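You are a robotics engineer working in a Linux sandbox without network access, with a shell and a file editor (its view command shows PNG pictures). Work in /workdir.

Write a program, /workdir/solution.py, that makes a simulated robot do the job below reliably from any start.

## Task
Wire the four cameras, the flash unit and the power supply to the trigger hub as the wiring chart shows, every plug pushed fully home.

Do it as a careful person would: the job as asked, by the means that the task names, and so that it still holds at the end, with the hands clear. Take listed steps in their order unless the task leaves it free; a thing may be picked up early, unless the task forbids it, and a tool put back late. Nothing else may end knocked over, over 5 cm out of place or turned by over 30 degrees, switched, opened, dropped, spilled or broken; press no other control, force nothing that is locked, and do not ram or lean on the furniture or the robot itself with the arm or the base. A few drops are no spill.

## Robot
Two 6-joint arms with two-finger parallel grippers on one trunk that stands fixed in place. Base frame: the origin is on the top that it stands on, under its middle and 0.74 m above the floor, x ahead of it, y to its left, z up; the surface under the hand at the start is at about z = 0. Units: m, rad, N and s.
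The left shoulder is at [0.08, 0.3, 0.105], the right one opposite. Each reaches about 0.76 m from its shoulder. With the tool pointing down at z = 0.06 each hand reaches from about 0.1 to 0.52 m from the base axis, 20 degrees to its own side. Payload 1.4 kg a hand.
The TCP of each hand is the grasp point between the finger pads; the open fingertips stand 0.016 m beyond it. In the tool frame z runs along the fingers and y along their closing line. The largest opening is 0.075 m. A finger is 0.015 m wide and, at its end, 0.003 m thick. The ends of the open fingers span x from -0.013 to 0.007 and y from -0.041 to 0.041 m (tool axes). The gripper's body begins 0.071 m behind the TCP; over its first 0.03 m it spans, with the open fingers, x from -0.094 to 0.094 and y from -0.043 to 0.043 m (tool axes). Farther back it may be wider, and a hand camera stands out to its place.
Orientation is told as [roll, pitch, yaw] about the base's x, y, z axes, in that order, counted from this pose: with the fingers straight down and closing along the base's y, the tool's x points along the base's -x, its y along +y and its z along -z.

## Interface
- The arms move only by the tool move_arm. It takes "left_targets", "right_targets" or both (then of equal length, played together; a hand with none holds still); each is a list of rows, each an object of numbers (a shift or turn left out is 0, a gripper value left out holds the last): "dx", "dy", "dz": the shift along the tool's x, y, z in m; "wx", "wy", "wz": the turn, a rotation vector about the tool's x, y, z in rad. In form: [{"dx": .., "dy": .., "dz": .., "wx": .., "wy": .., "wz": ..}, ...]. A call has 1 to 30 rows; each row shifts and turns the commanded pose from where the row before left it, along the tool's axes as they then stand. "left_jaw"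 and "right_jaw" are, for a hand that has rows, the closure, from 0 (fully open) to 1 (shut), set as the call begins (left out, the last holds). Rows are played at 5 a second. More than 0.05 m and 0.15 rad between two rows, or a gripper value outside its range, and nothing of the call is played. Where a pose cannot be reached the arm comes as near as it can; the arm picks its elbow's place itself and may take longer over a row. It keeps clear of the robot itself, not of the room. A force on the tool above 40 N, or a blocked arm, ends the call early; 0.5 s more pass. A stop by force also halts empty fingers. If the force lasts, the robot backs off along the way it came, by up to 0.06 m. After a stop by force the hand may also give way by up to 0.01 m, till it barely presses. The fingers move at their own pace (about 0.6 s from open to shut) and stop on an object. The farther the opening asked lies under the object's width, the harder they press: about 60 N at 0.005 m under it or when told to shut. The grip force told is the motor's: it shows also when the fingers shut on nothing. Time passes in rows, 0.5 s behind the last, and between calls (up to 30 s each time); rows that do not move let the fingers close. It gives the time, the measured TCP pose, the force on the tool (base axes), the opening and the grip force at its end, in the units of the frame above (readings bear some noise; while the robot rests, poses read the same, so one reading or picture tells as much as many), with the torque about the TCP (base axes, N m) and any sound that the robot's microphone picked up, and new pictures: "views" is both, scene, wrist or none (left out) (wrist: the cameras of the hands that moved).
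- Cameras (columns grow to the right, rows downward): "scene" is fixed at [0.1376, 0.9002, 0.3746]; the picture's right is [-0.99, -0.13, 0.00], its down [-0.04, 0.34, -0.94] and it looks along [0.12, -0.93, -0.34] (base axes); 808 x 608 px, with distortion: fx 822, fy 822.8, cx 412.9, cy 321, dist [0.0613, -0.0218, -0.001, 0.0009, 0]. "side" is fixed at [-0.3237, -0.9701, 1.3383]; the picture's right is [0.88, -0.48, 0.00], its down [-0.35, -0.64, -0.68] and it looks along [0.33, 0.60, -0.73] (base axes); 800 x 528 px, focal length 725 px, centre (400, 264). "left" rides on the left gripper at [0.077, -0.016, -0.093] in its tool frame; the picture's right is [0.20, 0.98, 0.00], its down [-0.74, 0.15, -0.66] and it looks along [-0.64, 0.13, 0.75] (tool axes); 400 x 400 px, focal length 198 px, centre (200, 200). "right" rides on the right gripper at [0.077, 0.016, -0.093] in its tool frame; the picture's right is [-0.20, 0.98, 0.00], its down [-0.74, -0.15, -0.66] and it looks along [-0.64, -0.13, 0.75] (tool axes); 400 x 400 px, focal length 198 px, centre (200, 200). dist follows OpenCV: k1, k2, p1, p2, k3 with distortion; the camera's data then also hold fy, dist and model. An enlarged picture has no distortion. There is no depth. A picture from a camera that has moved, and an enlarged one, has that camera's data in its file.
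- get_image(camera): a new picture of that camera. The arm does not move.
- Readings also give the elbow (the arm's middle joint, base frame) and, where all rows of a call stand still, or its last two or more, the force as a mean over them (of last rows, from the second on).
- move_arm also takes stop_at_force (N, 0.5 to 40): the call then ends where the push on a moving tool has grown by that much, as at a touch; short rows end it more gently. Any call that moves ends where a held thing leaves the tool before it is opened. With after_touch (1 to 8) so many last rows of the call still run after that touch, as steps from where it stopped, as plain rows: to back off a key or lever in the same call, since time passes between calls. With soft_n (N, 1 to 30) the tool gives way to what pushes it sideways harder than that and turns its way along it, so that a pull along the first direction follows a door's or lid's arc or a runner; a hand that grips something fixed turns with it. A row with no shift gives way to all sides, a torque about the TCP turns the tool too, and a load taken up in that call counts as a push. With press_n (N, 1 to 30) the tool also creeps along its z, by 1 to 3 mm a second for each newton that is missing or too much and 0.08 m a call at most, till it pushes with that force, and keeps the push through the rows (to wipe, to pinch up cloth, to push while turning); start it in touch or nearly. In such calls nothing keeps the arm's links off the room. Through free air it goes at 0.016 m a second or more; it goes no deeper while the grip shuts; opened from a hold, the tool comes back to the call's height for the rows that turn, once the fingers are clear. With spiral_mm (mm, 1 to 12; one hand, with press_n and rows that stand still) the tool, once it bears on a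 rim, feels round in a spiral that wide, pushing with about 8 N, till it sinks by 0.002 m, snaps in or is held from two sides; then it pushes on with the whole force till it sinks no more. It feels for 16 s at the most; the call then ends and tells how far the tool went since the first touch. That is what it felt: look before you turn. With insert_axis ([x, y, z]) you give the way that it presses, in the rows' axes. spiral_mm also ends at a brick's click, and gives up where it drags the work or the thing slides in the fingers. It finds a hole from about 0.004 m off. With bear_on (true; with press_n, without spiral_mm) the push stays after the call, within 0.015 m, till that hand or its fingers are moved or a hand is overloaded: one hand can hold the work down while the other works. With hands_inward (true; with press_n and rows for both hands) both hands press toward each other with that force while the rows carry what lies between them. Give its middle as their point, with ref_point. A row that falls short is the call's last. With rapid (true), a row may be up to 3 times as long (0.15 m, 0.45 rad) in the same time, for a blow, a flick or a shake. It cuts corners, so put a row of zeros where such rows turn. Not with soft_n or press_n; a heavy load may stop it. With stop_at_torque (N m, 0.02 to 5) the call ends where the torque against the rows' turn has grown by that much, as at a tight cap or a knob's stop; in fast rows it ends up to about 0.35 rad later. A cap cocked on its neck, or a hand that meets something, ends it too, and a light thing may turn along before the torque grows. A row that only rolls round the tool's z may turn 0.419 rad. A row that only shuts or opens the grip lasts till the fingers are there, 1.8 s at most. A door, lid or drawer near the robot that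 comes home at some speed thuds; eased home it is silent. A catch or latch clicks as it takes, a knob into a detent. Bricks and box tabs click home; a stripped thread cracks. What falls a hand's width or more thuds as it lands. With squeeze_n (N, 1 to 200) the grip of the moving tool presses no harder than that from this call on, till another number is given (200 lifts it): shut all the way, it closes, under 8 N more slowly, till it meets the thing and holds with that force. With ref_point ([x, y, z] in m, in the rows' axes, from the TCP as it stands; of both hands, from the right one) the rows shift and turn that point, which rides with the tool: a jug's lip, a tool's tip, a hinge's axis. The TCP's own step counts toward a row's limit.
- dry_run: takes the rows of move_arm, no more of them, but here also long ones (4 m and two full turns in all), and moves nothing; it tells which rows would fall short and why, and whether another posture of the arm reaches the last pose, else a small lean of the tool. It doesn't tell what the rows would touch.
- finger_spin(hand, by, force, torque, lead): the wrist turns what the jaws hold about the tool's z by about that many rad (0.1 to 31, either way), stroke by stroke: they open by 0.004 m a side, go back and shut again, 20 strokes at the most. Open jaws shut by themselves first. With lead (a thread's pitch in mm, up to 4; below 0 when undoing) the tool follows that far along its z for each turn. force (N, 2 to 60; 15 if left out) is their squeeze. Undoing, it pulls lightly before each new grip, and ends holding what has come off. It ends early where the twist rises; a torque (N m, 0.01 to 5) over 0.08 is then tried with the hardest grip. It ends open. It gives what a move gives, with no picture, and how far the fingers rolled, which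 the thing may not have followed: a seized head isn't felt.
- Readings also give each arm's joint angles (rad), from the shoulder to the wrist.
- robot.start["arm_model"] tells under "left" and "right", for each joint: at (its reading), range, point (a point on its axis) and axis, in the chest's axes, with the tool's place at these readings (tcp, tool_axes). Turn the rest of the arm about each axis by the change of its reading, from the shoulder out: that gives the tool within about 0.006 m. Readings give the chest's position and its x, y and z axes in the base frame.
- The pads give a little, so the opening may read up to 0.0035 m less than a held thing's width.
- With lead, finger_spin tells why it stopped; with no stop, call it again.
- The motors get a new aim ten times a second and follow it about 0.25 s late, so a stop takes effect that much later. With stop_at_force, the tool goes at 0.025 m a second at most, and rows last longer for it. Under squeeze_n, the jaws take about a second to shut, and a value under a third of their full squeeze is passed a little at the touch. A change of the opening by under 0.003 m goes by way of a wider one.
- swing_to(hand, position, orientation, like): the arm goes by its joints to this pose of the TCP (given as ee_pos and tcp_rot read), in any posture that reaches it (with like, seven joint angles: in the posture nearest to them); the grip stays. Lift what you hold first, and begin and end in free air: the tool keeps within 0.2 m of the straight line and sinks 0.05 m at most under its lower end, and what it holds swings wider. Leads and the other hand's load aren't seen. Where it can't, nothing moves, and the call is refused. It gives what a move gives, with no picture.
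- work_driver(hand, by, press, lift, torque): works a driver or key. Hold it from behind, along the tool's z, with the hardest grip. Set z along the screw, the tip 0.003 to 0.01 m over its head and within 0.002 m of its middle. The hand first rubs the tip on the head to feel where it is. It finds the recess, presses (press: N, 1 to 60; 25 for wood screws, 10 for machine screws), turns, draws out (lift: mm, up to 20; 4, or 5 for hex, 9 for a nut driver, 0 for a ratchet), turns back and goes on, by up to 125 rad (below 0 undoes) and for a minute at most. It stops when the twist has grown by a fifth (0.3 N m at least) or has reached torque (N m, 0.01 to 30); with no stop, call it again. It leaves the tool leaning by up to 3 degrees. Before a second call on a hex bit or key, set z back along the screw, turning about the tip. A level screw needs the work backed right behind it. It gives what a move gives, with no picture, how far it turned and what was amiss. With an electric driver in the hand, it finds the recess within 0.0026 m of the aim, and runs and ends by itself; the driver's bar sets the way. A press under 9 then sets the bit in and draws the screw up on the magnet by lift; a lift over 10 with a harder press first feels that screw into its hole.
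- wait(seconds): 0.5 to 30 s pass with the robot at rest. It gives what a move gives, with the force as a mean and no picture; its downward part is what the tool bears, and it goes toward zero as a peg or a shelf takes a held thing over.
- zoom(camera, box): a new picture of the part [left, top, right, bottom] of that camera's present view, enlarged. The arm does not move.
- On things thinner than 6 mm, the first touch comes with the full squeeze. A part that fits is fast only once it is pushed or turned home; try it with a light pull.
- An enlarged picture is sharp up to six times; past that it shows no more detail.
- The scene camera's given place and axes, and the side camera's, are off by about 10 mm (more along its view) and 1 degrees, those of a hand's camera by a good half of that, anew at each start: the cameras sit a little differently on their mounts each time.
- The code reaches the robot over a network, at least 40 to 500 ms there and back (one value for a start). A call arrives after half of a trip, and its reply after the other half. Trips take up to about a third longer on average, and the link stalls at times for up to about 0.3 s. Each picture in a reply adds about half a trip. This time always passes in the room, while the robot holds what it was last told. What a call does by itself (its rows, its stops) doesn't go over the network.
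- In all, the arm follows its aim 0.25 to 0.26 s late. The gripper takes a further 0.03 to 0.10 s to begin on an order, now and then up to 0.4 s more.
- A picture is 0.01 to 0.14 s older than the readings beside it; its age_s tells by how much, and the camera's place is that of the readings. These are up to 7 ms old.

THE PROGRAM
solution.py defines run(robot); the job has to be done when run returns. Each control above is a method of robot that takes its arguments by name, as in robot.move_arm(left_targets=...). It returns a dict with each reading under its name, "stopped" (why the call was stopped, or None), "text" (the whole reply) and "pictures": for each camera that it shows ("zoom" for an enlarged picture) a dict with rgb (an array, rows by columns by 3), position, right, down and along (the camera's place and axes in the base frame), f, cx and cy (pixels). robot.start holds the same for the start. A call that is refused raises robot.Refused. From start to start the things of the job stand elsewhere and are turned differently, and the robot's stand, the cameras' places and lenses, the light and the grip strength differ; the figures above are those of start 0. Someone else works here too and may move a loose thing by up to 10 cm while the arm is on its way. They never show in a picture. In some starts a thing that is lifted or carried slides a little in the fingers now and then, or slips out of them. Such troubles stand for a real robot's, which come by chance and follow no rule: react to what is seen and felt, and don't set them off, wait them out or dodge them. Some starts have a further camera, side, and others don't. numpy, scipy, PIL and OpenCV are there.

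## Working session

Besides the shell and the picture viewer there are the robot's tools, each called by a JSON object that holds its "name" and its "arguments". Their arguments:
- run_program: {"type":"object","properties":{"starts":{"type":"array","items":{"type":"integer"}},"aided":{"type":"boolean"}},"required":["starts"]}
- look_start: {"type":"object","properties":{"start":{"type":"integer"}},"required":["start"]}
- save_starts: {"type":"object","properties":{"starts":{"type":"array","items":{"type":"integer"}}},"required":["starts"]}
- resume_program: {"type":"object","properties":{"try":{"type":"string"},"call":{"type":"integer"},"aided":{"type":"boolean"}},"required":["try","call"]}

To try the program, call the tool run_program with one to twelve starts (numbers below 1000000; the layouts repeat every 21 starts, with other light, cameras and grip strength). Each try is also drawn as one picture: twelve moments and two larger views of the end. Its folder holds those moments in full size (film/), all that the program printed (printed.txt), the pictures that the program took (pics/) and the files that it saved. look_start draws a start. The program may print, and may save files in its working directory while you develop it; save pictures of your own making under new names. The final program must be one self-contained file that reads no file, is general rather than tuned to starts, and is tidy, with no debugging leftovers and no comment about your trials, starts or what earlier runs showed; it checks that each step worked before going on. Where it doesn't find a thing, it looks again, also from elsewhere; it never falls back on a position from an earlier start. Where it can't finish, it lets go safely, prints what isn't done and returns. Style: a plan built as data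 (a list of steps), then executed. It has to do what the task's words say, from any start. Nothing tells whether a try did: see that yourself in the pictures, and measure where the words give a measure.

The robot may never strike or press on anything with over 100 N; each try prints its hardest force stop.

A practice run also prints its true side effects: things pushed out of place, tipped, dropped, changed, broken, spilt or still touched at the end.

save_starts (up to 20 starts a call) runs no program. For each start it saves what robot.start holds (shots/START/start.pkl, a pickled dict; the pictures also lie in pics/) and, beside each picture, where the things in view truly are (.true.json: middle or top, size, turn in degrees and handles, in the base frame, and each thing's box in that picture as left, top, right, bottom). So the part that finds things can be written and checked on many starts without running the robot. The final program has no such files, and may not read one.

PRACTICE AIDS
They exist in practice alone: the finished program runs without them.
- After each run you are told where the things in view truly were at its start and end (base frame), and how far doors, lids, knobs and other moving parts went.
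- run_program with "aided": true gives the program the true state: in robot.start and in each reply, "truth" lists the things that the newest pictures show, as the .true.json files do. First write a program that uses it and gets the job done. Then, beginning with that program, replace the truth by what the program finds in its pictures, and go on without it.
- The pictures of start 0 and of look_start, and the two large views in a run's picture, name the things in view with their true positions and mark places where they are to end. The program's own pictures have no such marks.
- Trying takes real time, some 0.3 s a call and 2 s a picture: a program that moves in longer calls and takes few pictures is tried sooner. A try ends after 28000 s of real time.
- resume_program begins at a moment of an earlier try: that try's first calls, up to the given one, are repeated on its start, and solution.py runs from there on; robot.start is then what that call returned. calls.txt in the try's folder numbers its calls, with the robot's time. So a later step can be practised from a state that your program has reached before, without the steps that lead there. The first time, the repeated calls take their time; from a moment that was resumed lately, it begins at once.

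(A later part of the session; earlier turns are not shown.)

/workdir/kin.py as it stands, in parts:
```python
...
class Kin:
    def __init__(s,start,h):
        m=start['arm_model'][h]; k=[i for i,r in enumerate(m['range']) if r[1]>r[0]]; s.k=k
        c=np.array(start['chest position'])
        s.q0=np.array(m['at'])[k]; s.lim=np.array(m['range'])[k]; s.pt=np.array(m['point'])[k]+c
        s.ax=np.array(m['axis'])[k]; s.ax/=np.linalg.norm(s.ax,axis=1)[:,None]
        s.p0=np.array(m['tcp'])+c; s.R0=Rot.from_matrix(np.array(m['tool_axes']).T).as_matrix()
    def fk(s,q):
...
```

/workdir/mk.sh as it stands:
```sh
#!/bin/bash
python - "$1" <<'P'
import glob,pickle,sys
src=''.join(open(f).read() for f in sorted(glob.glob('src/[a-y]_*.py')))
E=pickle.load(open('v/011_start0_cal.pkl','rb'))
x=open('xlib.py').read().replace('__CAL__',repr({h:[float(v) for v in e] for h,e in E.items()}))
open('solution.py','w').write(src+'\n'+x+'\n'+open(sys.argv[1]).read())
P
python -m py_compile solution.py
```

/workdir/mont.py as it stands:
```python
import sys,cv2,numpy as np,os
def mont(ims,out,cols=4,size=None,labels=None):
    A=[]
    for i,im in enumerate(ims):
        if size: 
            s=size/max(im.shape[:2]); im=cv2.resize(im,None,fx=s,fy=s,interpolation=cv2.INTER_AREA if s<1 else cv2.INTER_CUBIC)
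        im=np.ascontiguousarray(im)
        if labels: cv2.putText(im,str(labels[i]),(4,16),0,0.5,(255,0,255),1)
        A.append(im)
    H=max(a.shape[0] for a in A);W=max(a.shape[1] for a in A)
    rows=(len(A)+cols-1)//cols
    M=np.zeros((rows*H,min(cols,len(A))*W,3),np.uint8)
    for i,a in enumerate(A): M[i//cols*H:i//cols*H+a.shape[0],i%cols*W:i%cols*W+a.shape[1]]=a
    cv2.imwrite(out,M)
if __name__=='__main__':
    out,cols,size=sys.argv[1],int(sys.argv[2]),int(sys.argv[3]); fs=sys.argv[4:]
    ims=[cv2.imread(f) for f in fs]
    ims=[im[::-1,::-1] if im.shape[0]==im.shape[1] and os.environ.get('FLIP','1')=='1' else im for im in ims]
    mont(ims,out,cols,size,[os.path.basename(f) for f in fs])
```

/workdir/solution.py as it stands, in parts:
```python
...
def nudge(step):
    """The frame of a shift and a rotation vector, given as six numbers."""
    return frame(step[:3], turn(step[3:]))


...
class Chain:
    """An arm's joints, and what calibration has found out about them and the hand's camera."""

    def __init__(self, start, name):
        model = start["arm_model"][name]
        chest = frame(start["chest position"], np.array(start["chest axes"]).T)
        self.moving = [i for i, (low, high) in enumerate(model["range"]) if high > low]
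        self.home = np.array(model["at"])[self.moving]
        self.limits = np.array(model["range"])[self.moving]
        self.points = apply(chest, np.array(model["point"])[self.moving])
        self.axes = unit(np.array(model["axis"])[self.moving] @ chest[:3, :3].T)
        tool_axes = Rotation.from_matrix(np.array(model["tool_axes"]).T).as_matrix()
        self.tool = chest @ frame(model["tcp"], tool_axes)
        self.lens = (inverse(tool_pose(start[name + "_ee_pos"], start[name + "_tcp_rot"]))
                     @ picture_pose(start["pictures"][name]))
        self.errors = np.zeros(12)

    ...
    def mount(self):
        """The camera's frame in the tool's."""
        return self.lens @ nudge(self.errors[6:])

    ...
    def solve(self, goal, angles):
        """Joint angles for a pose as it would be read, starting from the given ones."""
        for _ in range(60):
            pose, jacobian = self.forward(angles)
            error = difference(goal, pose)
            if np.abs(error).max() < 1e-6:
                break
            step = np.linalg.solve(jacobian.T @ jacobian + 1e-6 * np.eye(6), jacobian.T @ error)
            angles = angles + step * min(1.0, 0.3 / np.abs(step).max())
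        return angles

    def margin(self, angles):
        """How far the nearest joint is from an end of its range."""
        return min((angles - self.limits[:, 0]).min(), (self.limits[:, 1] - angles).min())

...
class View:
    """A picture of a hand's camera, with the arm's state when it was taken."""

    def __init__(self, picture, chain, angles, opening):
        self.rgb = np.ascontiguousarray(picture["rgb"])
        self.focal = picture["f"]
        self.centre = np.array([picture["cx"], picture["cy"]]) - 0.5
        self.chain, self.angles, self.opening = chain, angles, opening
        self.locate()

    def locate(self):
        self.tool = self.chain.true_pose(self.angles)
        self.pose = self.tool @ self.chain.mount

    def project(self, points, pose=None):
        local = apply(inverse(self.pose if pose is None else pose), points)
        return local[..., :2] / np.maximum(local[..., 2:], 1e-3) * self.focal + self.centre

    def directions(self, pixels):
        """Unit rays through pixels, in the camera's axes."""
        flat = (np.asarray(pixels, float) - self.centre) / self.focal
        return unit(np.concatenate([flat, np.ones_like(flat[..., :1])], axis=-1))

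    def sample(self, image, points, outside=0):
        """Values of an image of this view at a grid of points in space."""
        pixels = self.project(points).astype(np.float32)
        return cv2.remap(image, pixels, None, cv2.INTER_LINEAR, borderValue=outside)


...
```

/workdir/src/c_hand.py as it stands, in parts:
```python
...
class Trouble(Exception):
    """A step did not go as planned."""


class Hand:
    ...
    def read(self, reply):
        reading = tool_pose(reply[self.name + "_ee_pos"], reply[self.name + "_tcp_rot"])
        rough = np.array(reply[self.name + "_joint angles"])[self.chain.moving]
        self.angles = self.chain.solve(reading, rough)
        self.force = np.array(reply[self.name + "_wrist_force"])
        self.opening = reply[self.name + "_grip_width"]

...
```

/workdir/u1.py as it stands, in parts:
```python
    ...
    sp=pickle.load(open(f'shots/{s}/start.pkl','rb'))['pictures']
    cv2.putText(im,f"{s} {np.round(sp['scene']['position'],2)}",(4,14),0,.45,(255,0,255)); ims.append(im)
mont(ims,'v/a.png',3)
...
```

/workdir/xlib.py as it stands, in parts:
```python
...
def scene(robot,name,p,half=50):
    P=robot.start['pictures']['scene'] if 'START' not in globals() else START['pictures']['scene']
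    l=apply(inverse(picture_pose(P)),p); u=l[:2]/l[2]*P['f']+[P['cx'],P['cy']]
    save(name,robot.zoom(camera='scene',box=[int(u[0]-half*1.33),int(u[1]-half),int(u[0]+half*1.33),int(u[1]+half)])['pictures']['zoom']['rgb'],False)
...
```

View /workdir/v/a.png

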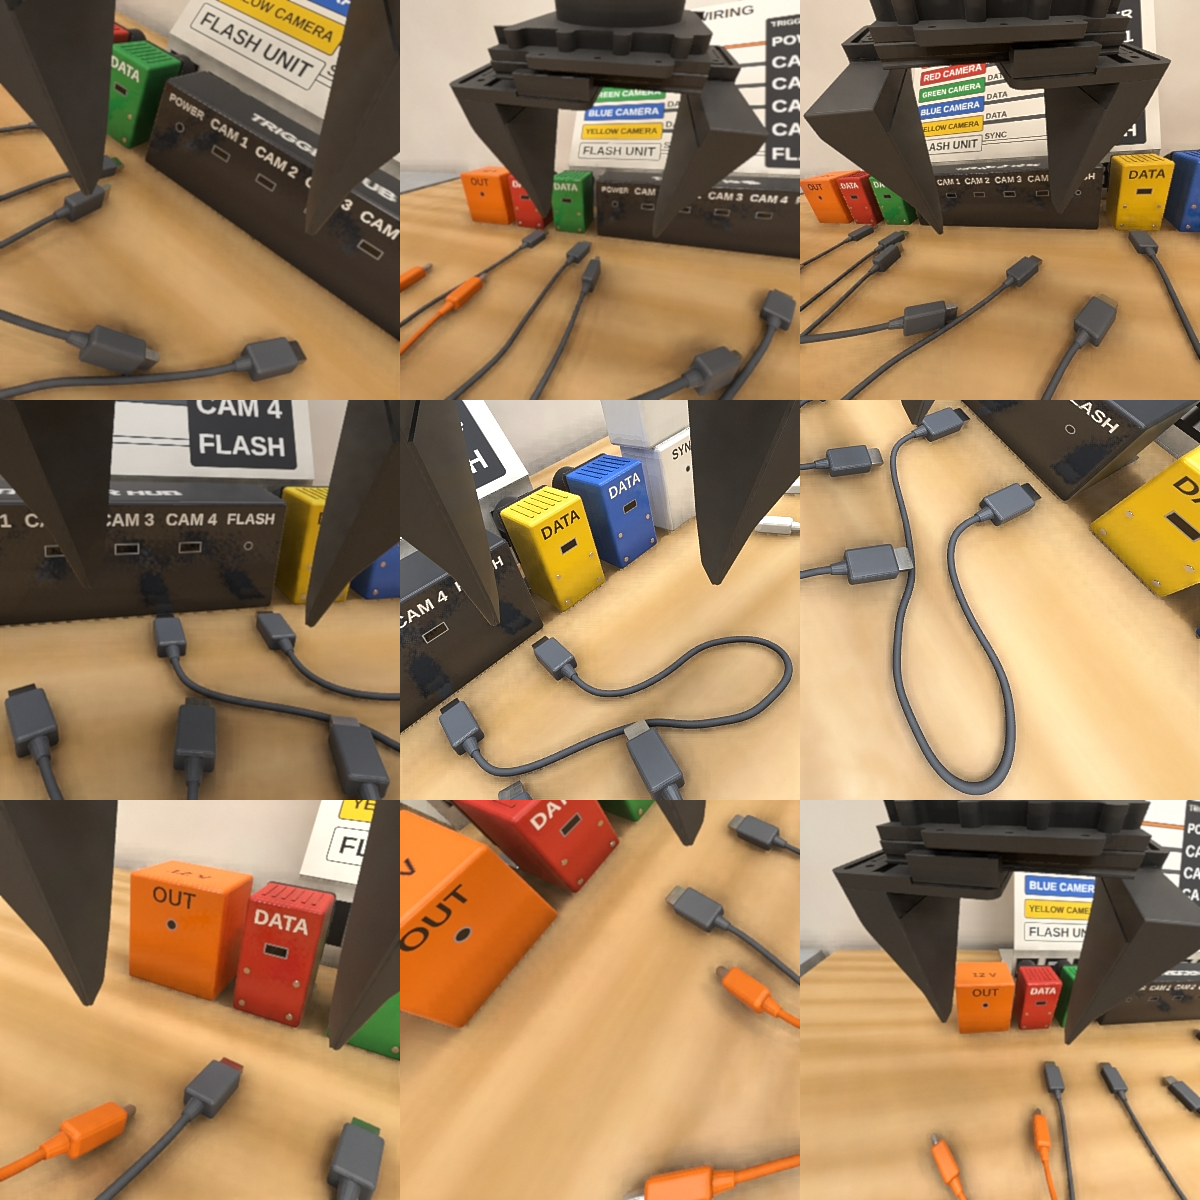

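```bash
cd /workdir && mkdir -p old && cp -r src old/src0 && cp dev.py xlib.py mk.sh old/ && cat > src/a_geometry.py <<'E'
"""Wire the cameras, the flash unit and the power supply to the trigger hub.

The hands' cameras are first calibrated against what they see. From then on all poses are given
in the row's frame: x into the devices' front faces, y to the left from the hub's middle, z up
from the table.
"""
import itertools
from dataclasses import dataclass

import cv2
import numpy as np
from scipy import ndimage
from scipy.optimize import least_squares
from scipy.spatial.transform import Rotation

MM = 0.001
AHEAD, LEFT, UP = np.eye(3)
FINGERS_DOWN = np.diag([-1.0, 1.0, -1.0])


class Trouble(Exception):
    """A step did not go as planned."""


# ---------------------------------------------------------------- geometry

def turn(vector):
    return cv2.Rodrigues(np.asarray(vector, float).reshape(3, 1))[0]


def turn_vector(matrix):
    return Rotation.from_matrix(matrix[:3, :3]).as_rotvec()


def frame(position=(0, 0, 0), rotation=np.eye(3)):
    pose = np.eye(4)
    pose[:3, :3], pose[:3, 3] = rotation, position
    return pose


def nudge(step):
    """The frame of a shift and a rotation vector, given as six numbers."""
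    return frame(step[:3], turn(step[3:]))


def inverse(pose):
    return frame(-pose[:3, :3].T @ pose[:3, 3], pose[:3, :3].T)


def apply(pose, points):
    return np.asarray(points) @ pose[:3, :3].T + pose[:3, 3]


def shifted(pose, shift):
    return frame(pose[:3, 3] + shift, pose[:3, :3])


def difference(goal, pose):
    """Shift and rotation vector that take pose to goal."""
    return np.r_[goal[:3, 3] - pose[:3, 3], turn_vector(goal[:3, :3] @ pose[:3, :3].T)]


def tool_pose(position, roll_pitch_yaw):
    return frame(position, Rotation.from_euler("xyz", roll_pitch_yaw).as_matrix() @ FINGERS_DOWN)


def picture_pose(picture):
    axes = np.array([picture["right"], picture["down"], picture["along"]]).T
    return frame(picture["position"], Rotation.from_matrix(axes).as_matrix())


def unit(vectors):
    return vectors / np.maximum(np.linalg.norm(vectors, axis=-1, keepdims=True), 1e-12)


def wrap(angle):
    return (angle + np.pi) % (2 * np.pi) - np.pi


def heading(pose):
    return np.arctan2(pose[1, 0], pose[0, 0])


def grid(origin, down, across):
    """Points origin + d + a, with a row for each d in down and a column for each a in across."""
    return origin + np.asarray(down)[:, None] + np.asarray(across)[None]


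def peak(values):
    return np.unravel_index(np.argmax(values), values.shape)


# ---------------------------------------------------------------- an arm's model

SAG = np.array([0.0, 3.3, 0.9, 6.7, 10.9, 7.6]) * 1e-3  # rad a link yields for each N m
HAND_WEIGHT, HAND_CENTRE = 10.0, np.array([0.01, 0.0, -0.12])


class Chain:
    """An arm's joints, and what calibration has found out about them and the hand's camera."""

    def __init__(self, start, name):
        model = start["arm_model"][name]
        chest = frame(start["chest position"], np.array(start["chest axes"]).T)
        self.moving = [i for i, (low, high) in enumerate(model["range"]) if high > low]
        self.home = np.array(model["at"])[self.moving]
        self.limits = np.array(model["range"])[self.moving]
        self.points = apply(chest, np.array(model["point"])[self.moving])
        self.axes = unit(np.array(model["axis"])[self.moving] @ chest[:3, :3].T)
        self.twists = np.zeros((6, 4, 4))
        self.twists[:, :3, :3] = np.cross(np.eye(3), self.axes[:, None])
        self.twists[:, :3, 3] = np.cross(self.points, self.axes)
        tool_axes = Rotation.from_matrix(np.array(model["tool_axes"]).T).as_matrix()
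        self.tool = chest @ frame(model["tcp"], tool_axes)
        self.lens = (inverse(tool_pose(start[name + "_ee_pos"], start[name + "_tcp_rot"]))
                     @ picture_pose(start["pictures"][name]))
        self.world = np.eye(4)
        self.errors = np.zeros(15)  # joint offsets, the camera's shift and turn, the arm's shift

    @property
    def mount(self):
        """The camera's frame in the tool's."""
        return self.lens @ nudge(self.errors[6:12])

    @property
    def base(self):
        return self.world @ frame(self.errors[12:])

    def forward(self, angles):
        """The tool's pose as the robot would read it, and its Jacobian; also for many postures."""
        turned = (angles - self.home)[..., None, None]
        steps = (np.eye(4) + np.sin(turned) * self.twists
                 + (1 - np.cos(turned)) * (self.twists @ self.twists))
        for joint in range(1, 6):
            steps[..., joint, :, :] = steps[..., joint - 1, :, :] @ steps[..., joint, :, :]
        pose = steps[..., 5, :, :] @ self.tool
        axes = (steps[..., :3, :3] @ self.axes[..., None])[..., 0]
        points = (steps[..., :3, :3] @ self.points[..., None])[..., 0] + steps[..., :3, 3]
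        columns = np.concatenate([np.cross(axes, pose[..., None, :3, 3] - points), axes], axis=-1)
        return pose, np.swapaxes(columns, -1, -2)

    def solve(self, goal, angles):
        """Joint angles for a pose as it would be read, starting from the given ones."""
        for _ in range(30):
            pose, jacobian = self.forward(angles)
            error = difference(goal, pose)
            if np.abs(error).max() < 1e-6:
                break
            step = np.linalg.solve(jacobian.T @ jacobian + 1e-6 * np.eye(6), jacobian.T @ error)
            angles = angles + step * min(1.0, 0.3 / np.abs(step).max())
        return angles

    def margin(self, angles):
        """How far the nearest joint is from an end of its range."""
        return min((angles - self.limits[:, 0]).min(), (self.limits[:, 1] - angles).min())

    def torques(self, angles, force, point):
        """The joint torques of a force that acts at a point of the tool."""
        pose, jacobian = self.forward(angles)
        moment = np.cross(pose[..., :3, :3] @ point, force)
        wrench = np.concatenate(np.broadcast_arrays(force, moment), axis=-1)
        return np.sum(jacobian * wrench[..., None], axis=-2)

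    def bend(self, angles):
        """By how much the links stand off the joints' readings."""
        return self.errors[:6] + SAG * self.torques(angles, -HAND_WEIGHT * UP, HAND_CENTRE)

    def true_pose(self, angles):
        return self.base @ self.forward(angles + self.bend(angles))[0]

    def true_angles(self, goal, angles):
        """The joint readings, near the given ones, at which the tool truly stands at goal."""
        links = self.solve(inverse(self.base) @ goal, angles + self.errors[:6])
        return links - self.bend(links - self.bend(links))


class View:
    """A picture of a hand's camera, with the arm's state when it was taken."""

    def __init__(self, picture, chain, angles):
        self.rgb = np.ascontiguousarray(picture["rgb"])
        self.focal = picture["f"]
        self.centre = np.array([picture["cx"], picture["cy"]]) - 0.5
        self.chain, self.angles = chain, angles
        self.free = np.ones(self.rgb.shape[:2], np.float32)  # 0 where the gripper is in the way
        self.locate()

    def locate(self):
        self.tool = self.chain.true_pose(self.angles)
        self.pose = self.tool @ self.chain.mount
        self.eye = self.pose[:3, 3]

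    def pixels(self, local):
        """Where points given in the camera's axes show."""
        return local[..., :2] / np.maximum(local[..., 2:], 1e-3) * self.focal + self.centre

    def project(self, points):
        return self.pixels(apply(inverse(self.pose), points))

    def directions(self, pixels):
        """Unit rays through pixels, in the camera's axes."""
        flat = (np.asarray(pixels, float) - self.centre) / self.focal
        return unit(np.concatenate([flat, np.ones_like(flat[..., :1])], axis=-1))

    def unwarp(self, points):
        """The colours at a grid of points in space, and where they can be seen."""
        pixels = self.project(points).astype(np.float32)
        return (cv2.remap(self.rgb, pixels, None, cv2.INTER_LINEAR).astype(np.float32),
                cv2.remap(self.free, pixels, None, cv2.INTER_LINEAR) > 0.99)


E
cat > src/b_hand.py <<'E'
# ---------------------------------------------------------------- moving a hand

ROW_KEYS = ("dx", "dy", "dz", "wx", "wy", "wz")
FULL_OPENING = 0.075
JOINT_STIFFNESS = np.array([80.0, 80.0, 80.0, 10.0, 10.0, 10.0])  # N m / rad
ROCKING = np.array([1.0, 1.3, -1.2, 1.2, 1.2, 1.0])


class Hand:
    """One arm, commanded in true poses."""

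    def __init__(self, robot, name):
        self.robot, self.name = robot, name
        self.side = 1 if name == "left" else -1
        self.chain = Chain(robot.start, name)
        self.read(robot.start)
        self.aim = self.angles
        self.snapped = False

    def read(self, reply):
        reading = tool_pose(reply[self.name + "_ee_pos"], reply[self.name + "_tcp_rot"])
        rough = np.array(reply[self.name + "_joint angles"])[self.chain.moving]
        self.angles = self.chain.solve(reading, rough)
        self.force = np.array(reply[self.name + "_wrist_force"])
        self.opening = reply[self.name + "_grip_width"]

    @property
    def pose(self):
        return self.chain.true_pose(self.angles)

    def angles_at(self, goal):
        return self.chain.true_angles(goal, self.angles)

    def route(self, goals, step=0.035, angles=None):
        """Joint angles along straight lines through the goals, or None if they are out of reach."""
        angles = self.aim if angles is None else angles
        here, way = self.chain.true_pose(angles), []
        for goal in goals:
            change = difference(goal, here)
            count = int(max(np.linalg.norm(change[:3]) / step, np.linalg.norm(change[3:]) / 0.12)) + 1
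            for part in np.arange(1, count + 1) / count:
                pose = frame(here[:3, 3] + part * change[:3], turn(part * change[3:]) @ here[:3, :3])
                angles = self.chain.true_angles(pose, angles)
                missed = np.abs(difference(pose, self.chain.true_pose(angles))).max() > 3e-4
                if missed or self.chain.margin(angles) < 0.04:
                    return None
                way.append(angles)
            here = goal
        return way

    def rows(self, way):
        poses = self.chain.forward(np.array([self.aim, *way]))[0]
        steps = [inverse(a) @ b for a, b in zip(poses, poses[1:])]
        return [dict(zip(ROW_KEYS, map(float, [*step[:3, 3], *turn_vector(step)]))) for step in steps]

    def play(self, way, opening=None):
        """Send joint angles as rows."""
        options = {} if opening is None else {self.name + "_jaw": 1 - opening / FULL_OPENING}
        for first in range(0, len(way), 30):
            part = way[first:first + 30]
            reply = self.robot.move_arm(**{self.name + "_targets": self.rows(part)}, **options)
            self.read(reply)
            self.snapped |= "snap" in reply["text"]
            self.aim = part[-1]
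            if reply["stopped"] or "out of reach" in reply["text"]:
                self.aim = self.angles
                raise Trouble(f"the {self.name} arm stopped: {reply['stopped'] or 'out of reach'}")

    def plan(self, goals, step=0.035):
        way = self.route(goals, step)
        if way is None:
            raise Trouble(f"a pose is out of the {self.name} arm's reach")
        return way

    def move(self, *goals, step=0.035, opening=None):
        self.play(self.plan(goals, step), opening)

    @staticmethod
    def rocking(centre, size):
        """A fading shiver of the joints, after which their friction no longer holds them off."""
        return [centre + ROCKING * size * (1 - i / 12) * (-1) ** i for i in range(10)] + [centre]

    def settle(self, *goals, step=0.035, opening=None, size=0.016):
        """Move through the goals and come to rest at the last one, in free air."""
        way = self.plan(goals, step)
        self.play(way + self.rocking(way[-1], size), opening)
        self.aim = self.angles

    def ramp(self, aim, hold=2):
        count = int(np.abs(aim - self.aim).max() / 0.05) + 1
        self.play(list(np.linspace(self.aim, aim, count + 1)[1:]) + [aim] * hold)

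    def grip(self, opening):
        self.play([self.aim] * 3, opening)

    def lean(self, force, point):
        """The change of aim with which the soft joints put a force on a point of the tool."""
        force = self.chain.base[:3, :3].T @ force
        return self.chain.torques(self.angles + self.chain.errors[:6], force, point) / JOINT_STIFFNESS

    def view(self, box=None):
        """A picture of the hand's camera, or an enlarged part of it."""
        if box is None:
            picture = self.robot.get_image(camera=self.name)["pictures"][self.name]
        else:
            picture = self.robot.zoom(camera=self.name, box=[int(v) for v in box])["pictures"]["zoom"]
        return View(picture, self.chain, self.angles)

    def close_up(self, point, half):
        """An enlarged picture of a point's surroundings."""
        lens = self.robot.start["pictures"][self.name]
        local = apply(inverse(self.pose @ self.chain.mount), point)
        middle = np.round(local[:2] / local[2] * lens["f"] + (lens["cx"], lens["cy"]))
        middle = np.clip(middle, half, len(lens["rgb"]) - half)
        return self.view([*(middle - half), *(middle + half)])


E
rm src/b_calib.py src/c_hand.py
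cat > src/c_calib.py <<'E'
# ---------------------------------------------------------------- calibration

FINGERTIP = np.array([6.0, 2.0, 15.75]) * MM  # the middle between the fingers' ends, in tool axes
ERROR_SPREAD = np.array([0.03] * 6 + [0.006] * 3 + [0.01] * 3 + [0.004] * 3)


def gripper_silhouette(views):
    """What stays dark in all these equally framed views, which is the gripper."""
    brightest = np.max([view.rgb.max(axis=2) for view in views], axis=0)
    level, _ = cv2.threshold(brightest, 0, 255, cv2.THRESH_OTSU)
    labels, _ = ndimage.label(brightest < level)
    return ndimage.binary_fill_holes(np.isin(labels, labels[-1][labels[-1] > 0]))


def mask_gripper(view, model):
    """Mark the gripper in a view, after a full view of the same camera in which it is marked."""
    scale = model.focal / view.focal
    warp = np.c_[scale * np.eye(2), model.centre - scale * view.centre]
    view.free = cv2.warpAffine(model.free, warp, view.free.shape, borderMode=cv2.BORDER_REPLICATE,
                               flags=cv2.INTER_LINEAR | cv2.WARP_INVERSE_MAP)
    return view


def fingertip_rays(views):
    """Rays to the two fingertips, in the camera's axes, the one at the tool's -y first."""
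    dark = gripper_silhouette(views)
    middle = int(views[0].pixels(inverse(views[0].chain.mount)[:3, 3])[0])
    tips = []
    for columns in (slice(0, middle), slice(middle, None)):
        half = np.zeros_like(dark)
        half[:, columns] = dark[:, columns]
        rows, cols = np.nonzero(half)
        end = rows <= rows.min() + 3
        tips.append((cols[end].mean(), rows[end].mean() - 2))
    return views[0].directions(tips)


def cross_rays(poses, rays):
    """Where pairs of rays come closest, how far along each that is, and the angle they miss by."""
    origins = poses[:, :, :3, 3]
    rays = (poses[:, :, :3, :3] @ rays[..., None])[..., 0]
    base, normal = origins[:, 1] - origins[:, 0], np.cross(rays[:, 0], rays[:, 1])
    ranges = np.stack([np.sum(np.cross(base, rays[:, 1 - k]) * normal, axis=1) for k in (0, 1)], 1)
    ranges /= np.sum(normal ** 2, axis=1, keepdims=True) + 1e-12
    slope = np.linalg.norm(np.cross(base[:, None], rays), axis=(1, 2))
    points = (origins + ranges[..., None] * rays).mean(axis=1)
    return points, ranges, np.sum(base * normal, axis=1) / (slope + 1e-9)


def matched_rays(views):
    """Features seen in two views: the views' numbers and the two rays in camera axes."""
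    sift, matcher, found = cv2.SIFT_create(900, contrastThreshold=0.02), cv2.BFMatcher(), []
    for view in views:
        grey = cv2.resize(cv2.cvtColor(view.rgb, cv2.COLOR_RGB2GRAY), None, fx=2, fy=2,
                          interpolation=cv2.INTER_CUBIC)
        free = cv2.resize((view.free > 0.99).astype(np.uint8), None, fx=2, fy=2)
        points, descriptors = sift.detectAndCompute(grey, free)
        small = [i for i, point in enumerate(points) if point.size < 16]
        pixels = np.array([points[i].pt for i in small]).reshape(-1, 2) / 2 - 0.375
        found.append((view.directions(pixels), descriptors[small] if small else None))
    matches = []
    for a, b in itertools.combinations(range(len(views)), 2):
        if np.linalg.norm(views[a].eye - views[b].eye) < 0.03:
            continue
        if min(len(found[a][0]), len(found[b][0])) < 8:
            continue
        for best, second in matcher.knnMatch(found[a][1], found[b][1], k=2):
            if best.distance < 0.7 * second.distance:
                matches.append((a, b, *found[a][0][best.queryIdx], *found[b][0][best.trainIdx]))
    matches = np.array(matches).reshape(-1, 8)
    return matches[:, :2].astype(int), matches[:, 2:].reshape(-1, 2, 3)


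class Calibration:
    """Fits the arms' errors so that matched rays meet and the fingertips show where they are."""

    def __init__(self, views, tips):
        self.views, self.tips = views, tips
        self.pairs, self.rays = matched_rays(views)
        plausible = np.abs(self.crossings()[2]) < 0.15
        self.pairs, self.rays = self.pairs[plausible], self.rays[plausible]
        if len(self.pairs) < 100:
            raise Trouble("the pictures have too little in common")

    def poses(self):
        poses = np.empty((len(self.views), 4, 4))
        for chain in self.tips:
            own = [i for i, view in enumerate(self.views) if view.chain is chain]
            poses[own] = chain.true_pose(np.array([self.views[i].angles for i in own])) @ chain.mount
        return poses

    def crossings(self):
        return cross_rays(self.poses()[self.pairs], self.rays)

    def points(self):
        """The near features whose rays meet."""
        points, ranges, miss = self.crossings()
        return points[(np.abs(miss) < 0.003) & (ranges.min(axis=1) > 0.05) & (ranges.max(axis=1) < 0.5)]

    def fit(self, widths, guess=(), more=lambda poses, unknowns: []):
        """One round for each tolerated miss; more gives the misfits of further unknowns."""
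        count = len(self.tips) * len(ERROR_SPREAD)
        ends = [FINGERTIP + side * FULL_OPENING / 2 * LEFT for side in (-1, 1)]

        def misfit(unknowns, weights):
            parts = []
            for chain, errors in zip(self.tips, unknowns[:count].reshape(len(self.tips), -1)):
                chain.errors = errors.copy()
                tips = unit(apply(inverse(chain.mount), ends)) - self.tips[chain]
                parts += [tips.ravel() / 0.001, errors / ERROR_SPREAD]
            poses = self.poses()
            miss = cross_rays(poses[self.pairs], self.rays)[2]
            return np.concatenate([miss * weights, *parts, more(poses, unknowns[count:])])

        unknowns = np.concatenate([chain.errors for chain in self.tips] + [guess])
        _, which, counts = np.unique(self.pairs @ (len(self.views), 1), return_inverse=True,
                                     return_counts=True)
        share = 1 / np.sqrt(1 + counts[which] / 8)
        for width in widths:
            _, ranges, miss = self.crossings()
            near = (ranges.min(axis=1) > 0.05) & (ranges.max(axis=1) < 0.9)
            weights = near * share / (1 + (miss / width) ** 2) / 0.002
            unknowns = least_squares(misfit, unknowns, args=(weights,), x_scale=0.01, max_nfev=3).x
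            misfit(unknowns, weights)
        for view in self.views:
            view.locate()
        return unknowns[count:]


E
cat > src/d_row.py <<'E'
# ---------------------------------------------------------------- the row of devices

@dataclass(frozen=True)
class Kind:
    """The measures of a kind of plug and its socket."""
    name: str
    width: float
    height: float
    tip: float
    hole: tuple


BODY, RELIEF = 28 * MM, 9 * MM
DATA = Kind("data", 17 * MM, 11 * MM, 9 * MM, (13.0 * MM, 5.5 * MM))
POWER = Kind("power", 12 * MM, 12 * MM, 9 * MM, (6.3 * MM,))
SYNC = Kind("sync", 12 * MM, 12 * MM, 14 * MM, (4.3 * MM,))
KINDS = (DATA, POWER, SYNC)


@dataclass(frozen=True)
class Socket:
    name: str
    kind: Kind
    y: float

    @property
    def place(self):
        return self.y * LEFT + SOCKET_HEIGHT * UP


SOCKET_HEIGHT = 0.050
SUPPLY, FLASH = Socket("the supply's OUT", POWER, 0.3), Socket("the flash's SYNC", SYNC, -0.3)
HUB_POWER, HUB_FLASH = Socket("POWER", POWER, 0.1), Socket("FLASH", SYNC, -0.1)
HUB_PORTS = [Socket(f"CAM {i + 1}", DATA, 0.06 - 0.04 * i) for i in range(4)]
CAMERAS = [Socket(f"camera {i + 1} from the left", DATA, y)
           for i, y in enumerate((0.228, 0.165, -0.165, -0.228))]
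SOCKETS = [SUPPLY, FLASH, HUB_POWER, HUB_FLASH, *HUB_PORTS, *CAMERAS]
HUES = {"red": 0, "yellow": 48, "green": 130, "blue": 218}


def outline_kernels(kind, pitch):
    """The direction in which it gets brighter round a socket's hole, across and down."""
    steps = np.arange(-int(0.009 / pitch), int(0.009 / pitch) + 1) * pitch
    across, down = np.meshgrid(steps, steps)
    if kind is DATA:
        outside = np.maximum(abs(across) - kind.hole[0] / 2, abs(down) - kind.hole[1] / 2)
    else:
        outside = np.hypot(across, down) - kind.hole[0] / 2
    down, across = np.gradient(np.tanh(outside / (0.35 * MM)))
    across *= 2 if kind is DATA else 1
    total = np.hypot(across, down).sum()
    return (across / total).astype(np.float32), (down / total).astype(np.float32)


def socket_likeness(view, points, kind, pitch):
    """How like a socket each of a grid of points looks, and how much of its outline shows."""
    colours, seen = view.unwarp(points)
    seen = ndimage.binary_erosion(seen, iterations=3, border_value=1)
    light = cv2.GaussianBlur(np.log(colours.max(axis=2) + 15), (0, 0), 0.25 * MM / pitch)
    down, across = np.gradient(light, pitch / MM)
    scale = (seen / (np.hypot(across, down) + 0.15)).astype(np.float32)
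    kernels = outline_kernels(kind, pitch)
    likeness = sum(cv2.filter2D(slope * scale, -1, kernel)
                   for slope, kernel in zip((across, down), kernels))
    return likeness, cv2.filter2D(seen.astype(np.float32), -1, np.hypot(*kernels))


def front_plane(points):
    """A frame on the upright plane on which most low features lie, its x pointing away."""
    points = points[(points[:, 2] > 0.015) & (points[:, 2] < 0.065) & (points[:, 0] > 0.3)]
    edges, slopes = np.arange(0.3, 0.62, 0.0005), np.arange(-0.3, 0.3, 0.002)
    votes = [np.histogram(points[:, 0] - slope * points[:, 1], edges)[0] for slope in slopes]
    i, j = peak(ndimage.gaussian_filter1d(np.array(votes, float), 2))
    near = np.abs(points[:, 0] - slopes[i] * points[:, 1] - edges[j]) < 0.002
    if near.sum() < 15:
        raise Trouble("the devices' front faces were not found")
    slope, distance = np.polyfit(points[near, 1], points[near, 0], 1)
    return frame(distance * AHEAD, turn(-np.arctan(slope) * UP))


def row_on_plane(views, plane):
    """The row's frame: where on the plane the pattern of the twelve sockets fits best."""
    pitch = 0.5 * MM
    ys, zs = np.arange(-0.48, 0.48, pitch), np.arange(0.025, 0.07, pitch)
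    points = apply(plane, grid(0, np.outer(zs, UP), np.outer(ys, LEFT)))
    best = {kind: ndimage.maximum_filter(
        np.max([socket_likeness(view, points, kind, pitch)[0] for view in views], axis=0), 9)
        for kind in KINDS}
    score = sum(np.roll(best[socket.kind], -round(socket.y / pitch), axis=1) for socket in SOCKETS)
    i, j = peak(ndimage.gaussian_filter(score, 3))
    return plane @ frame(ys[j] * LEFT + (zs[i] - SOCKET_HEIGHT) * UP)


def socket_sightings(views, row):
    """Each clear sight of a socket: the view's number, the socket and the ray in camera axes."""
    pitch, sightings = 0.2 * MM, []
    steps = np.arange(-80, 81) * pitch
    near = np.hypot(*np.meshgrid(steps, steps)) < 0.007
    for (number, view), socket in itertools.product(enumerate(views), SOCKETS):
        sight = socket.place - apply(inverse(row), view.eye)
        if np.linalg.norm(sight) / view.focal > 0.9 * MM or unit(sight)[0] < 0.5:
            continue
        points = apply(row, grid(socket.place, np.outer(steps, UP), np.outer(steps, LEFT)))
        likeness, shown = socket_likeness(view, points, socket.kind, pitch)
        best = peak(likeness * near)
        if likeness[best] > 0.4 and shown[best] > 0.95:
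            sightings.append((number, socket, view.directions(view.project(points[best]))))
    return sightings


def find_row(calibration, close_views):
    """Calibrate, find the row of sockets, and make its frame the one of all poses."""
    calibration.fit((0.04, 0.02, 0.01, 0.005, 0.003, 0.002, 0.002))
    row = row_on_plane(close_views, front_plane(calibration.points()))
    for _ in range(2):
        sightings = socket_sightings(calibration.views, row)
        if len({socket for _, socket, _ in sightings}) < 6:
            raise Trouble("too few sockets were seen")
        numbers, sockets, rays = map(np.array, zip(*sightings))
        places = np.array([socket.place for socket in sockets])

        def moved(change):
            return row @ nudge([*change[:4], 0, change[4]])

        def misfit(poses, change):
            seen = (poses[numbers, :3, :3] @ rays[..., None])[..., 0]
            miss = np.cross(unit(apply(moved(change), places) - poses[numbers, :3, 3]), seen) / 0.0015
            return (miss / (1 + np.sum(miss ** 2, axis=1, keepdims=True) / 9) ** 0.25).ravel()

        row = moved(calibration.fit((0.002, 0.002), np.zeros(5), misfit))
    for chain in calibration.tips:
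        chain.world = inverse(row)
    for view in calibration.views:
        view.locate()


E
cat > dev.py <<'E'
import pickle,glob,json,time,sys,copy,os
for _f in sorted(glob.glob('/workdir/src/[a-y]_*.py')): exec(compile(open(_f).read(),_f,'exec'))
np.set_printoptions(precision=2,suppress=True,linewidth=200)
from mont import mont
def load_survey(run):
    log=pickle.load(open(f'runs/{run}/log.pkl','rb')); st=log[0][1]
    ch={h:Chain(st,h) for h in('left','right')}; out={}
    for e in log[1:]:
        h=e[0].lstrip('f') if e[0][0]=='f' else e[0]; o=e[3]; c=ch[h]
        q=c.solve(tool_pose(o[h+'_ee_pos'],o[h+'_tcp_rot']),np.array(o[h+'_joint angles'])[c.moving])
        qc=c.solve(frame(e[1],e[2]),q); q=q-np.array([2.5,0.3,0,0.6,1.7,1.6])*MM*np.clip((qc-q)/0.004,-1,1)
        out.setdefault(e[0],[]).append([View(p,c,q) for p in [o['pictures'][h]]+e[4]])
    return st,ch,out
def truth_plugs(s):
    T={}
    for f in glob.glob(f'shots/{s%21}/pics/*.true.json'):
        for t in json.load(open(f))['things']:
            if 'plug' in t['name']: T[tuple(t['centre'])]=t
    return list(T.values())
RUNS=['011_start0','011_start3','010_start5','011_start6','011_start9','011_start11']
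def old_views(run):
    st,ch,S=load_survey(run); views=[];tips={};close=[]
    for h in ch:
        full=[v[0] for v in S[h]]; z=[v[1] for v in S[h][:6]]
        f=copy.copy(z[0]); f.rgb=np.zeros_like(f.rgb); f.rgb[40:]=S['f'+h][0][1].rgb[:-40]
        full[0].free=(~ndimage.binary_dilation(gripper_silhouette(full),iterations=3)).astype(np.float32)
        for vs in S[h]:
            for v in vs: mask_gripper(v,full[0])
        views+=full+z; close+=z; tips[ch[h]]=fingertip_rays(z+[f])
    return st,ch,S,views,tips,close
E
cat > u3.py <<'E'
from dev import *
for run in RUNS:
    st,ch,S,views,tips,close=old_views(run); t=time.time()
    C=Calibration(views,tips); t1=time.time(); find_row(C,close); t2=time.time()
    row=inverse(ch['left'].world); so=socket_sightings(views,np.eye(4))
    res=[]
    for n,s,r in so:
        v=views[n]; d=v.pose[:3,:3]@r; p=v.eye-d*v.eye[0]/d[0]; res.append((p-s.place)[1:]*1000)
    P=C.points(); T=P[(abs(P[:,2])<0.012)&(P[:,0]<-0.01)]
    print(run,len(C.pairs),round(t1-t,1),round(t2-t1,1),'row',row[:3,3]*1000,np.degrees(turn_vector(row)),len(so),len({s for _,s,_ in so}),'rms',np.sqrt(np.mean(np.square(res),0)),'low pts',len(T),np.percentile(T[:,2],[25,50,75])*1000)
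    for h in ch:
        for vs in S[h]:
            for v in vs: v.locate()
    pickle.dump((ch,S,views),open(f'v/{run}_n.pkl','wb'))
E
python u3.py
```

```text
011_start0 7930 13.5 22.9 row [432.36  30.08  -2.63] [-0.01 -0.   -1.83] 26 11 rms [0.88 0.45] low pts 56 [ 0.81  6.11 10.1 ]
011_start3 9375 18.2 27.3 row [433.25  48.45  -1.38] [-0.03 -0.    1.08] 33 12 rms [0.75 0.49] low pts 31 [0.94 3.46 8.47]
010_start5 8371 19.0 24.7 row [449.22  32.47  -2.38] [-0.56  0.01 -1.24] 26 12 rms [0.77 0.53] low pts 36 [ 4.17  6.98 10.32]
011_start6 7578 16.3 21.3 row [433.2   40.52   2.1 ] [-0.19  0.   -0.68] 27 12 rms [0.79 0.59] low pts 54 [1.49 4.27 7.87]
011_start9 7716 15.9 19.6 row [438.91 -48.05  -4.37] [-0.09 -0.    1.57] 21 10 rms [1.09 0.58] low pts 61 [2.67 5.65 7.89]
011_start11 8515 11.5 21.1 row [424.94  35.75  -0.27] [-0.13  0.   -0.66] 26 12 rms [0.73 0.34] low pts 68 [3.17 5.78 9.44]
```

```bash
cd /workdir && python - <<'E'
s=open('src/c_calib.py').read()
a=s.index('def matched_rays'); b=s.index('class Calibration')
s=s[:a]+'''def features(view):
    """Rays to a view's small features, in the camera's axes, and their descriptions."""
    grey = cv2.resize(cv2.cvtColor(view.rgb, cv2.COLOR_RGB2GRAY), None, fx=2, fy=2,
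                      interpolation=cv2.INTER_CUBIC)
    free = cv2.resize((view.free > 0.99).astype(np.uint8), None, fx=2, fy=2)
    points, descriptions = cv2.SIFT_create(900, contrastThreshold=0.02).detectAndCompute(grey, free)
    small = [i for i, point in enumerate(points) if point.size < 16]
    pixels = np.array([points[i].pt for i in small]).reshape(-1, 2) / 2 - 0.375
    return view.directions(pixels), unit(descriptions[small]) if small else None


def matched_rays(views):
    """Features seen in two views: the views' numbers and the two rays in camera axes."""
    found, matches = [features(view) for view in views], []
    for a, b in itertools.combinations(range(len(views)), 2):
        (rays_a, looks_a), (rays_b, looks_b) = found[a], found[b]
        if np.linalg.norm(views[a].eye - views[b].eye) < 0.03 or min(len(rays_a), len(rays_b)) < 8:
            continue
        unlike = 1 - looks_a @ looks_b.T
        partner, best = unlike.argmin(axis=1), unlike.min(axis=1)
        unlike[np.arange(len(partner)), partner] = 1
        for i in np.nonzero(best < 0.5 * unlike.min(axis=1))[0]:
            matches.append((a, b, *rays_a[i], *rays_b[partner[i]]))
    matches = np.random.default_rng(0).permutation(np.array(matches).reshape(-1, 8))
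    return matches[:, :2].astype(int), matches[:, 2:].reshape(-1, 2, 3)


'''+s[b:]
s=s.replace('''        plausible = np.abs(self.crossings()[2]) < 0.15
        self.pairs, self.rays = self.pairs[plausible], self.rays[plausible]
''','')
a=s.index('    def fit(self')
s=s[:a]+'''    def sample(self, width):
        """A few fitting matches for each pair of views, with their weights."""
        _, ranges, miss = self.crossings()
        usable = (ranges.min(axis=1) > 0.05) & (ranges.max(axis=1) < 0.9) & (np.abs(miss) < 4 * width)
        pair = self.pairs @ (len(self.views), 1)
        chosen = np.concatenate([np.nonzero(usable & (pair == p))[0][:8] for p in np.unique(pair)])
        return self.pairs[chosen], self.rays[chosen], 400 / (1 + (miss[chosen] / width) ** 2)

    def fit(self, widths, guess=(), more=lambda poses, unknowns: []):
        """One round for each tolerated miss; more gives the misfits of further unknowns."""
        count = len(self.tips) * len(ERROR_SPREAD)
        ends = [FINGERTIP + side * FULL_OPENING / 2 * LEFT for side in (-1, 1)]

        def misfit(unknowns, pairs, rays, weights):
            parts = []
            for chain, errors in zip(self.tips, unknowns[:count].reshape(len(self.tips), -1)):
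                chain.errors = errors.copy()
                tips = unit(apply(inverse(chain.mount), ends)) - self.tips[chain]
                parts += [tips.ravel() / 0.001, errors / ERROR_SPREAD]
            poses = self.poses()
            miss = cross_rays(poses[pairs], rays)[2]
            return np.concatenate([miss * weights, *parts, more(poses, unknowns[count:])])

        unknowns = np.concatenate([chain.errors for chain in self.tips] + [guess])
        for width in widths:
            sample = self.sample(width)
            unknowns = least_squares(misfit, unknowns, args=sample, x_scale=0.01, max_nfev=3).x
            misfit(unknowns, *sample)
        for view in self.views:
            view.locate()
        return unknowns[count:]


'''
open('src/c_calib.py','w').write(s)
E
export OPENBLAS_NUM_THREADS=1; python u3.py
```

```text
011_start0 12281 12.2 14.2 row [432.57  30.23  -2.23] [-0.09  0.   -1.83] 27 11 rms [0.89 0.47] low pts 59 [ 1.84  6.22 10.24]
011_start3 14521 13.3 12.4 row [432.99  48.38  -1.24] [-0.1  -0.    1.07] 33 12 rms [0.72 0.54] low pts 35 [1.12 2.77 9.14]
010_start5 12842 11.2 12.3 row [449.13  32.58  -2.62] [-0.57  0.01 -1.27] 26 12 rms [0.76 0.51] low pts 40 [ 4.27  7.25 10.6 ]
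011_start6 11567 12.6 12.9 row [432.8   40.4    1.91] [-0.2   0.   -0.69] 27 12 rms [0.72 0.6 ] low pts 60 [1.81 5.56 8.93]
011_start9 12145 10.5 11.6 row [438.77 -47.12  -4.95] [-0.19 -0.    1.62] 22 11 rms [1.17 0.54] low pts 63 [3.82 5.25 8.58]
011_start11 12947 12.4 12.0 row [424.97  35.66  -0.34] [-0.14  0.   -0.67] 26 12 rms [0.72 0.32] low pts 74 [2.96 6.   9.69]
```

```bash
cd /workdir && cat > u4.py <<'E'
from dev import *
import cProfile,pstats
st,ch,S,views,tips,close=old_views(RUNS[0])
def go():
    C=Calibration(views,tips); find_row(C,close)
cProfile.run('go()','v/prof'); pstats.Stats('v/prof').sort_stats('cumtime').print_stats(22)
E
python u4.py | cut -c1-150 | tail -28; nproc; uptime
```

```text
   Ordered by: cumulative time
   List reduced from 341 to 22 due to restriction <22>

   ncalls  tottime  percall  cumtime  percall filename:lineno(function)
        1    0.000    0.000   20.272   20.272 {built-in method builtins.exec}
        1    0.000    0.000   20.272   20.272 <string>:1(<module>)
        1    0.000    0.000   20.272   20.272 /workdir/u4.py:4(go)
        1    0.002    0.002   10.889   10.889 /workdir/src/d_row.py:111(find_row)
        1    0.000    0.000    9.383    9.383 /workdir/src/c_calib.py:80(__init__)
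        1    0.754    0.754    9.383    9.383 /workdir/src/c_calib.py:61(matched_rays)
       32    0.024    0.001    8.399    0.262 /workdir/src/c_calib.py:50(features)
       32    8.297    0.259    8.297    0.259 {method 'detectAndCompute' of 'cv2.Feature2D' objects}
        3    0.001    0.000    5.407    1.802 /workdir/src/c_calib.py:109(fit)
      211    0.162    0.001    5.021    0.024 /workdir/src/d_row.py:55(socket_likeness)
     1094    0.209    0.000    4.812    0.004 /workdir/src/c_calib.py:114(misfit)
        2    0.034    0.017    3.142    1.571 /workdir/src/d_row.py:94(socket_sightings)


2
 20:22:46 up  1:46,  0 users,  load average: 1.11, 0.90, 0.54
```

```bash
cd /workdir && cat > u5.py <<'E'
from dev import *
out=[]
for run in RUNS[:4]:
    ch,S,views=pickle.load(open(f'v/{run}_n.pkl','rb'))
    s=0.0008; W=grid(0.004*UP,np.outer(np.arange(0.06,-0.34,-s),AHEAD),np.outer(np.arange(0.56,-0.56,-s),LEFT))
    best=np.zeros(W.shape[:2]); im=np.zeros(W.shape,np.float32)
    for h in ch:
        for vs in S[h][6:]:
            for v in vs:
                c,ok=v.unwarp(W); d=v.eye-W; n=np.linalg.norm(d,axis=2); w=ok*v.focal/n*(d[...,2]/n)**2
                m=w>best; im[m]=c[m]; best[m]=w[m]
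    out.append(im[...,::-1].astype(np.uint8))
cv2.imwrite('v/a.png',np.vstack(out))
E
rm v/a.png; python u5.py
```

```text
(no output)
```

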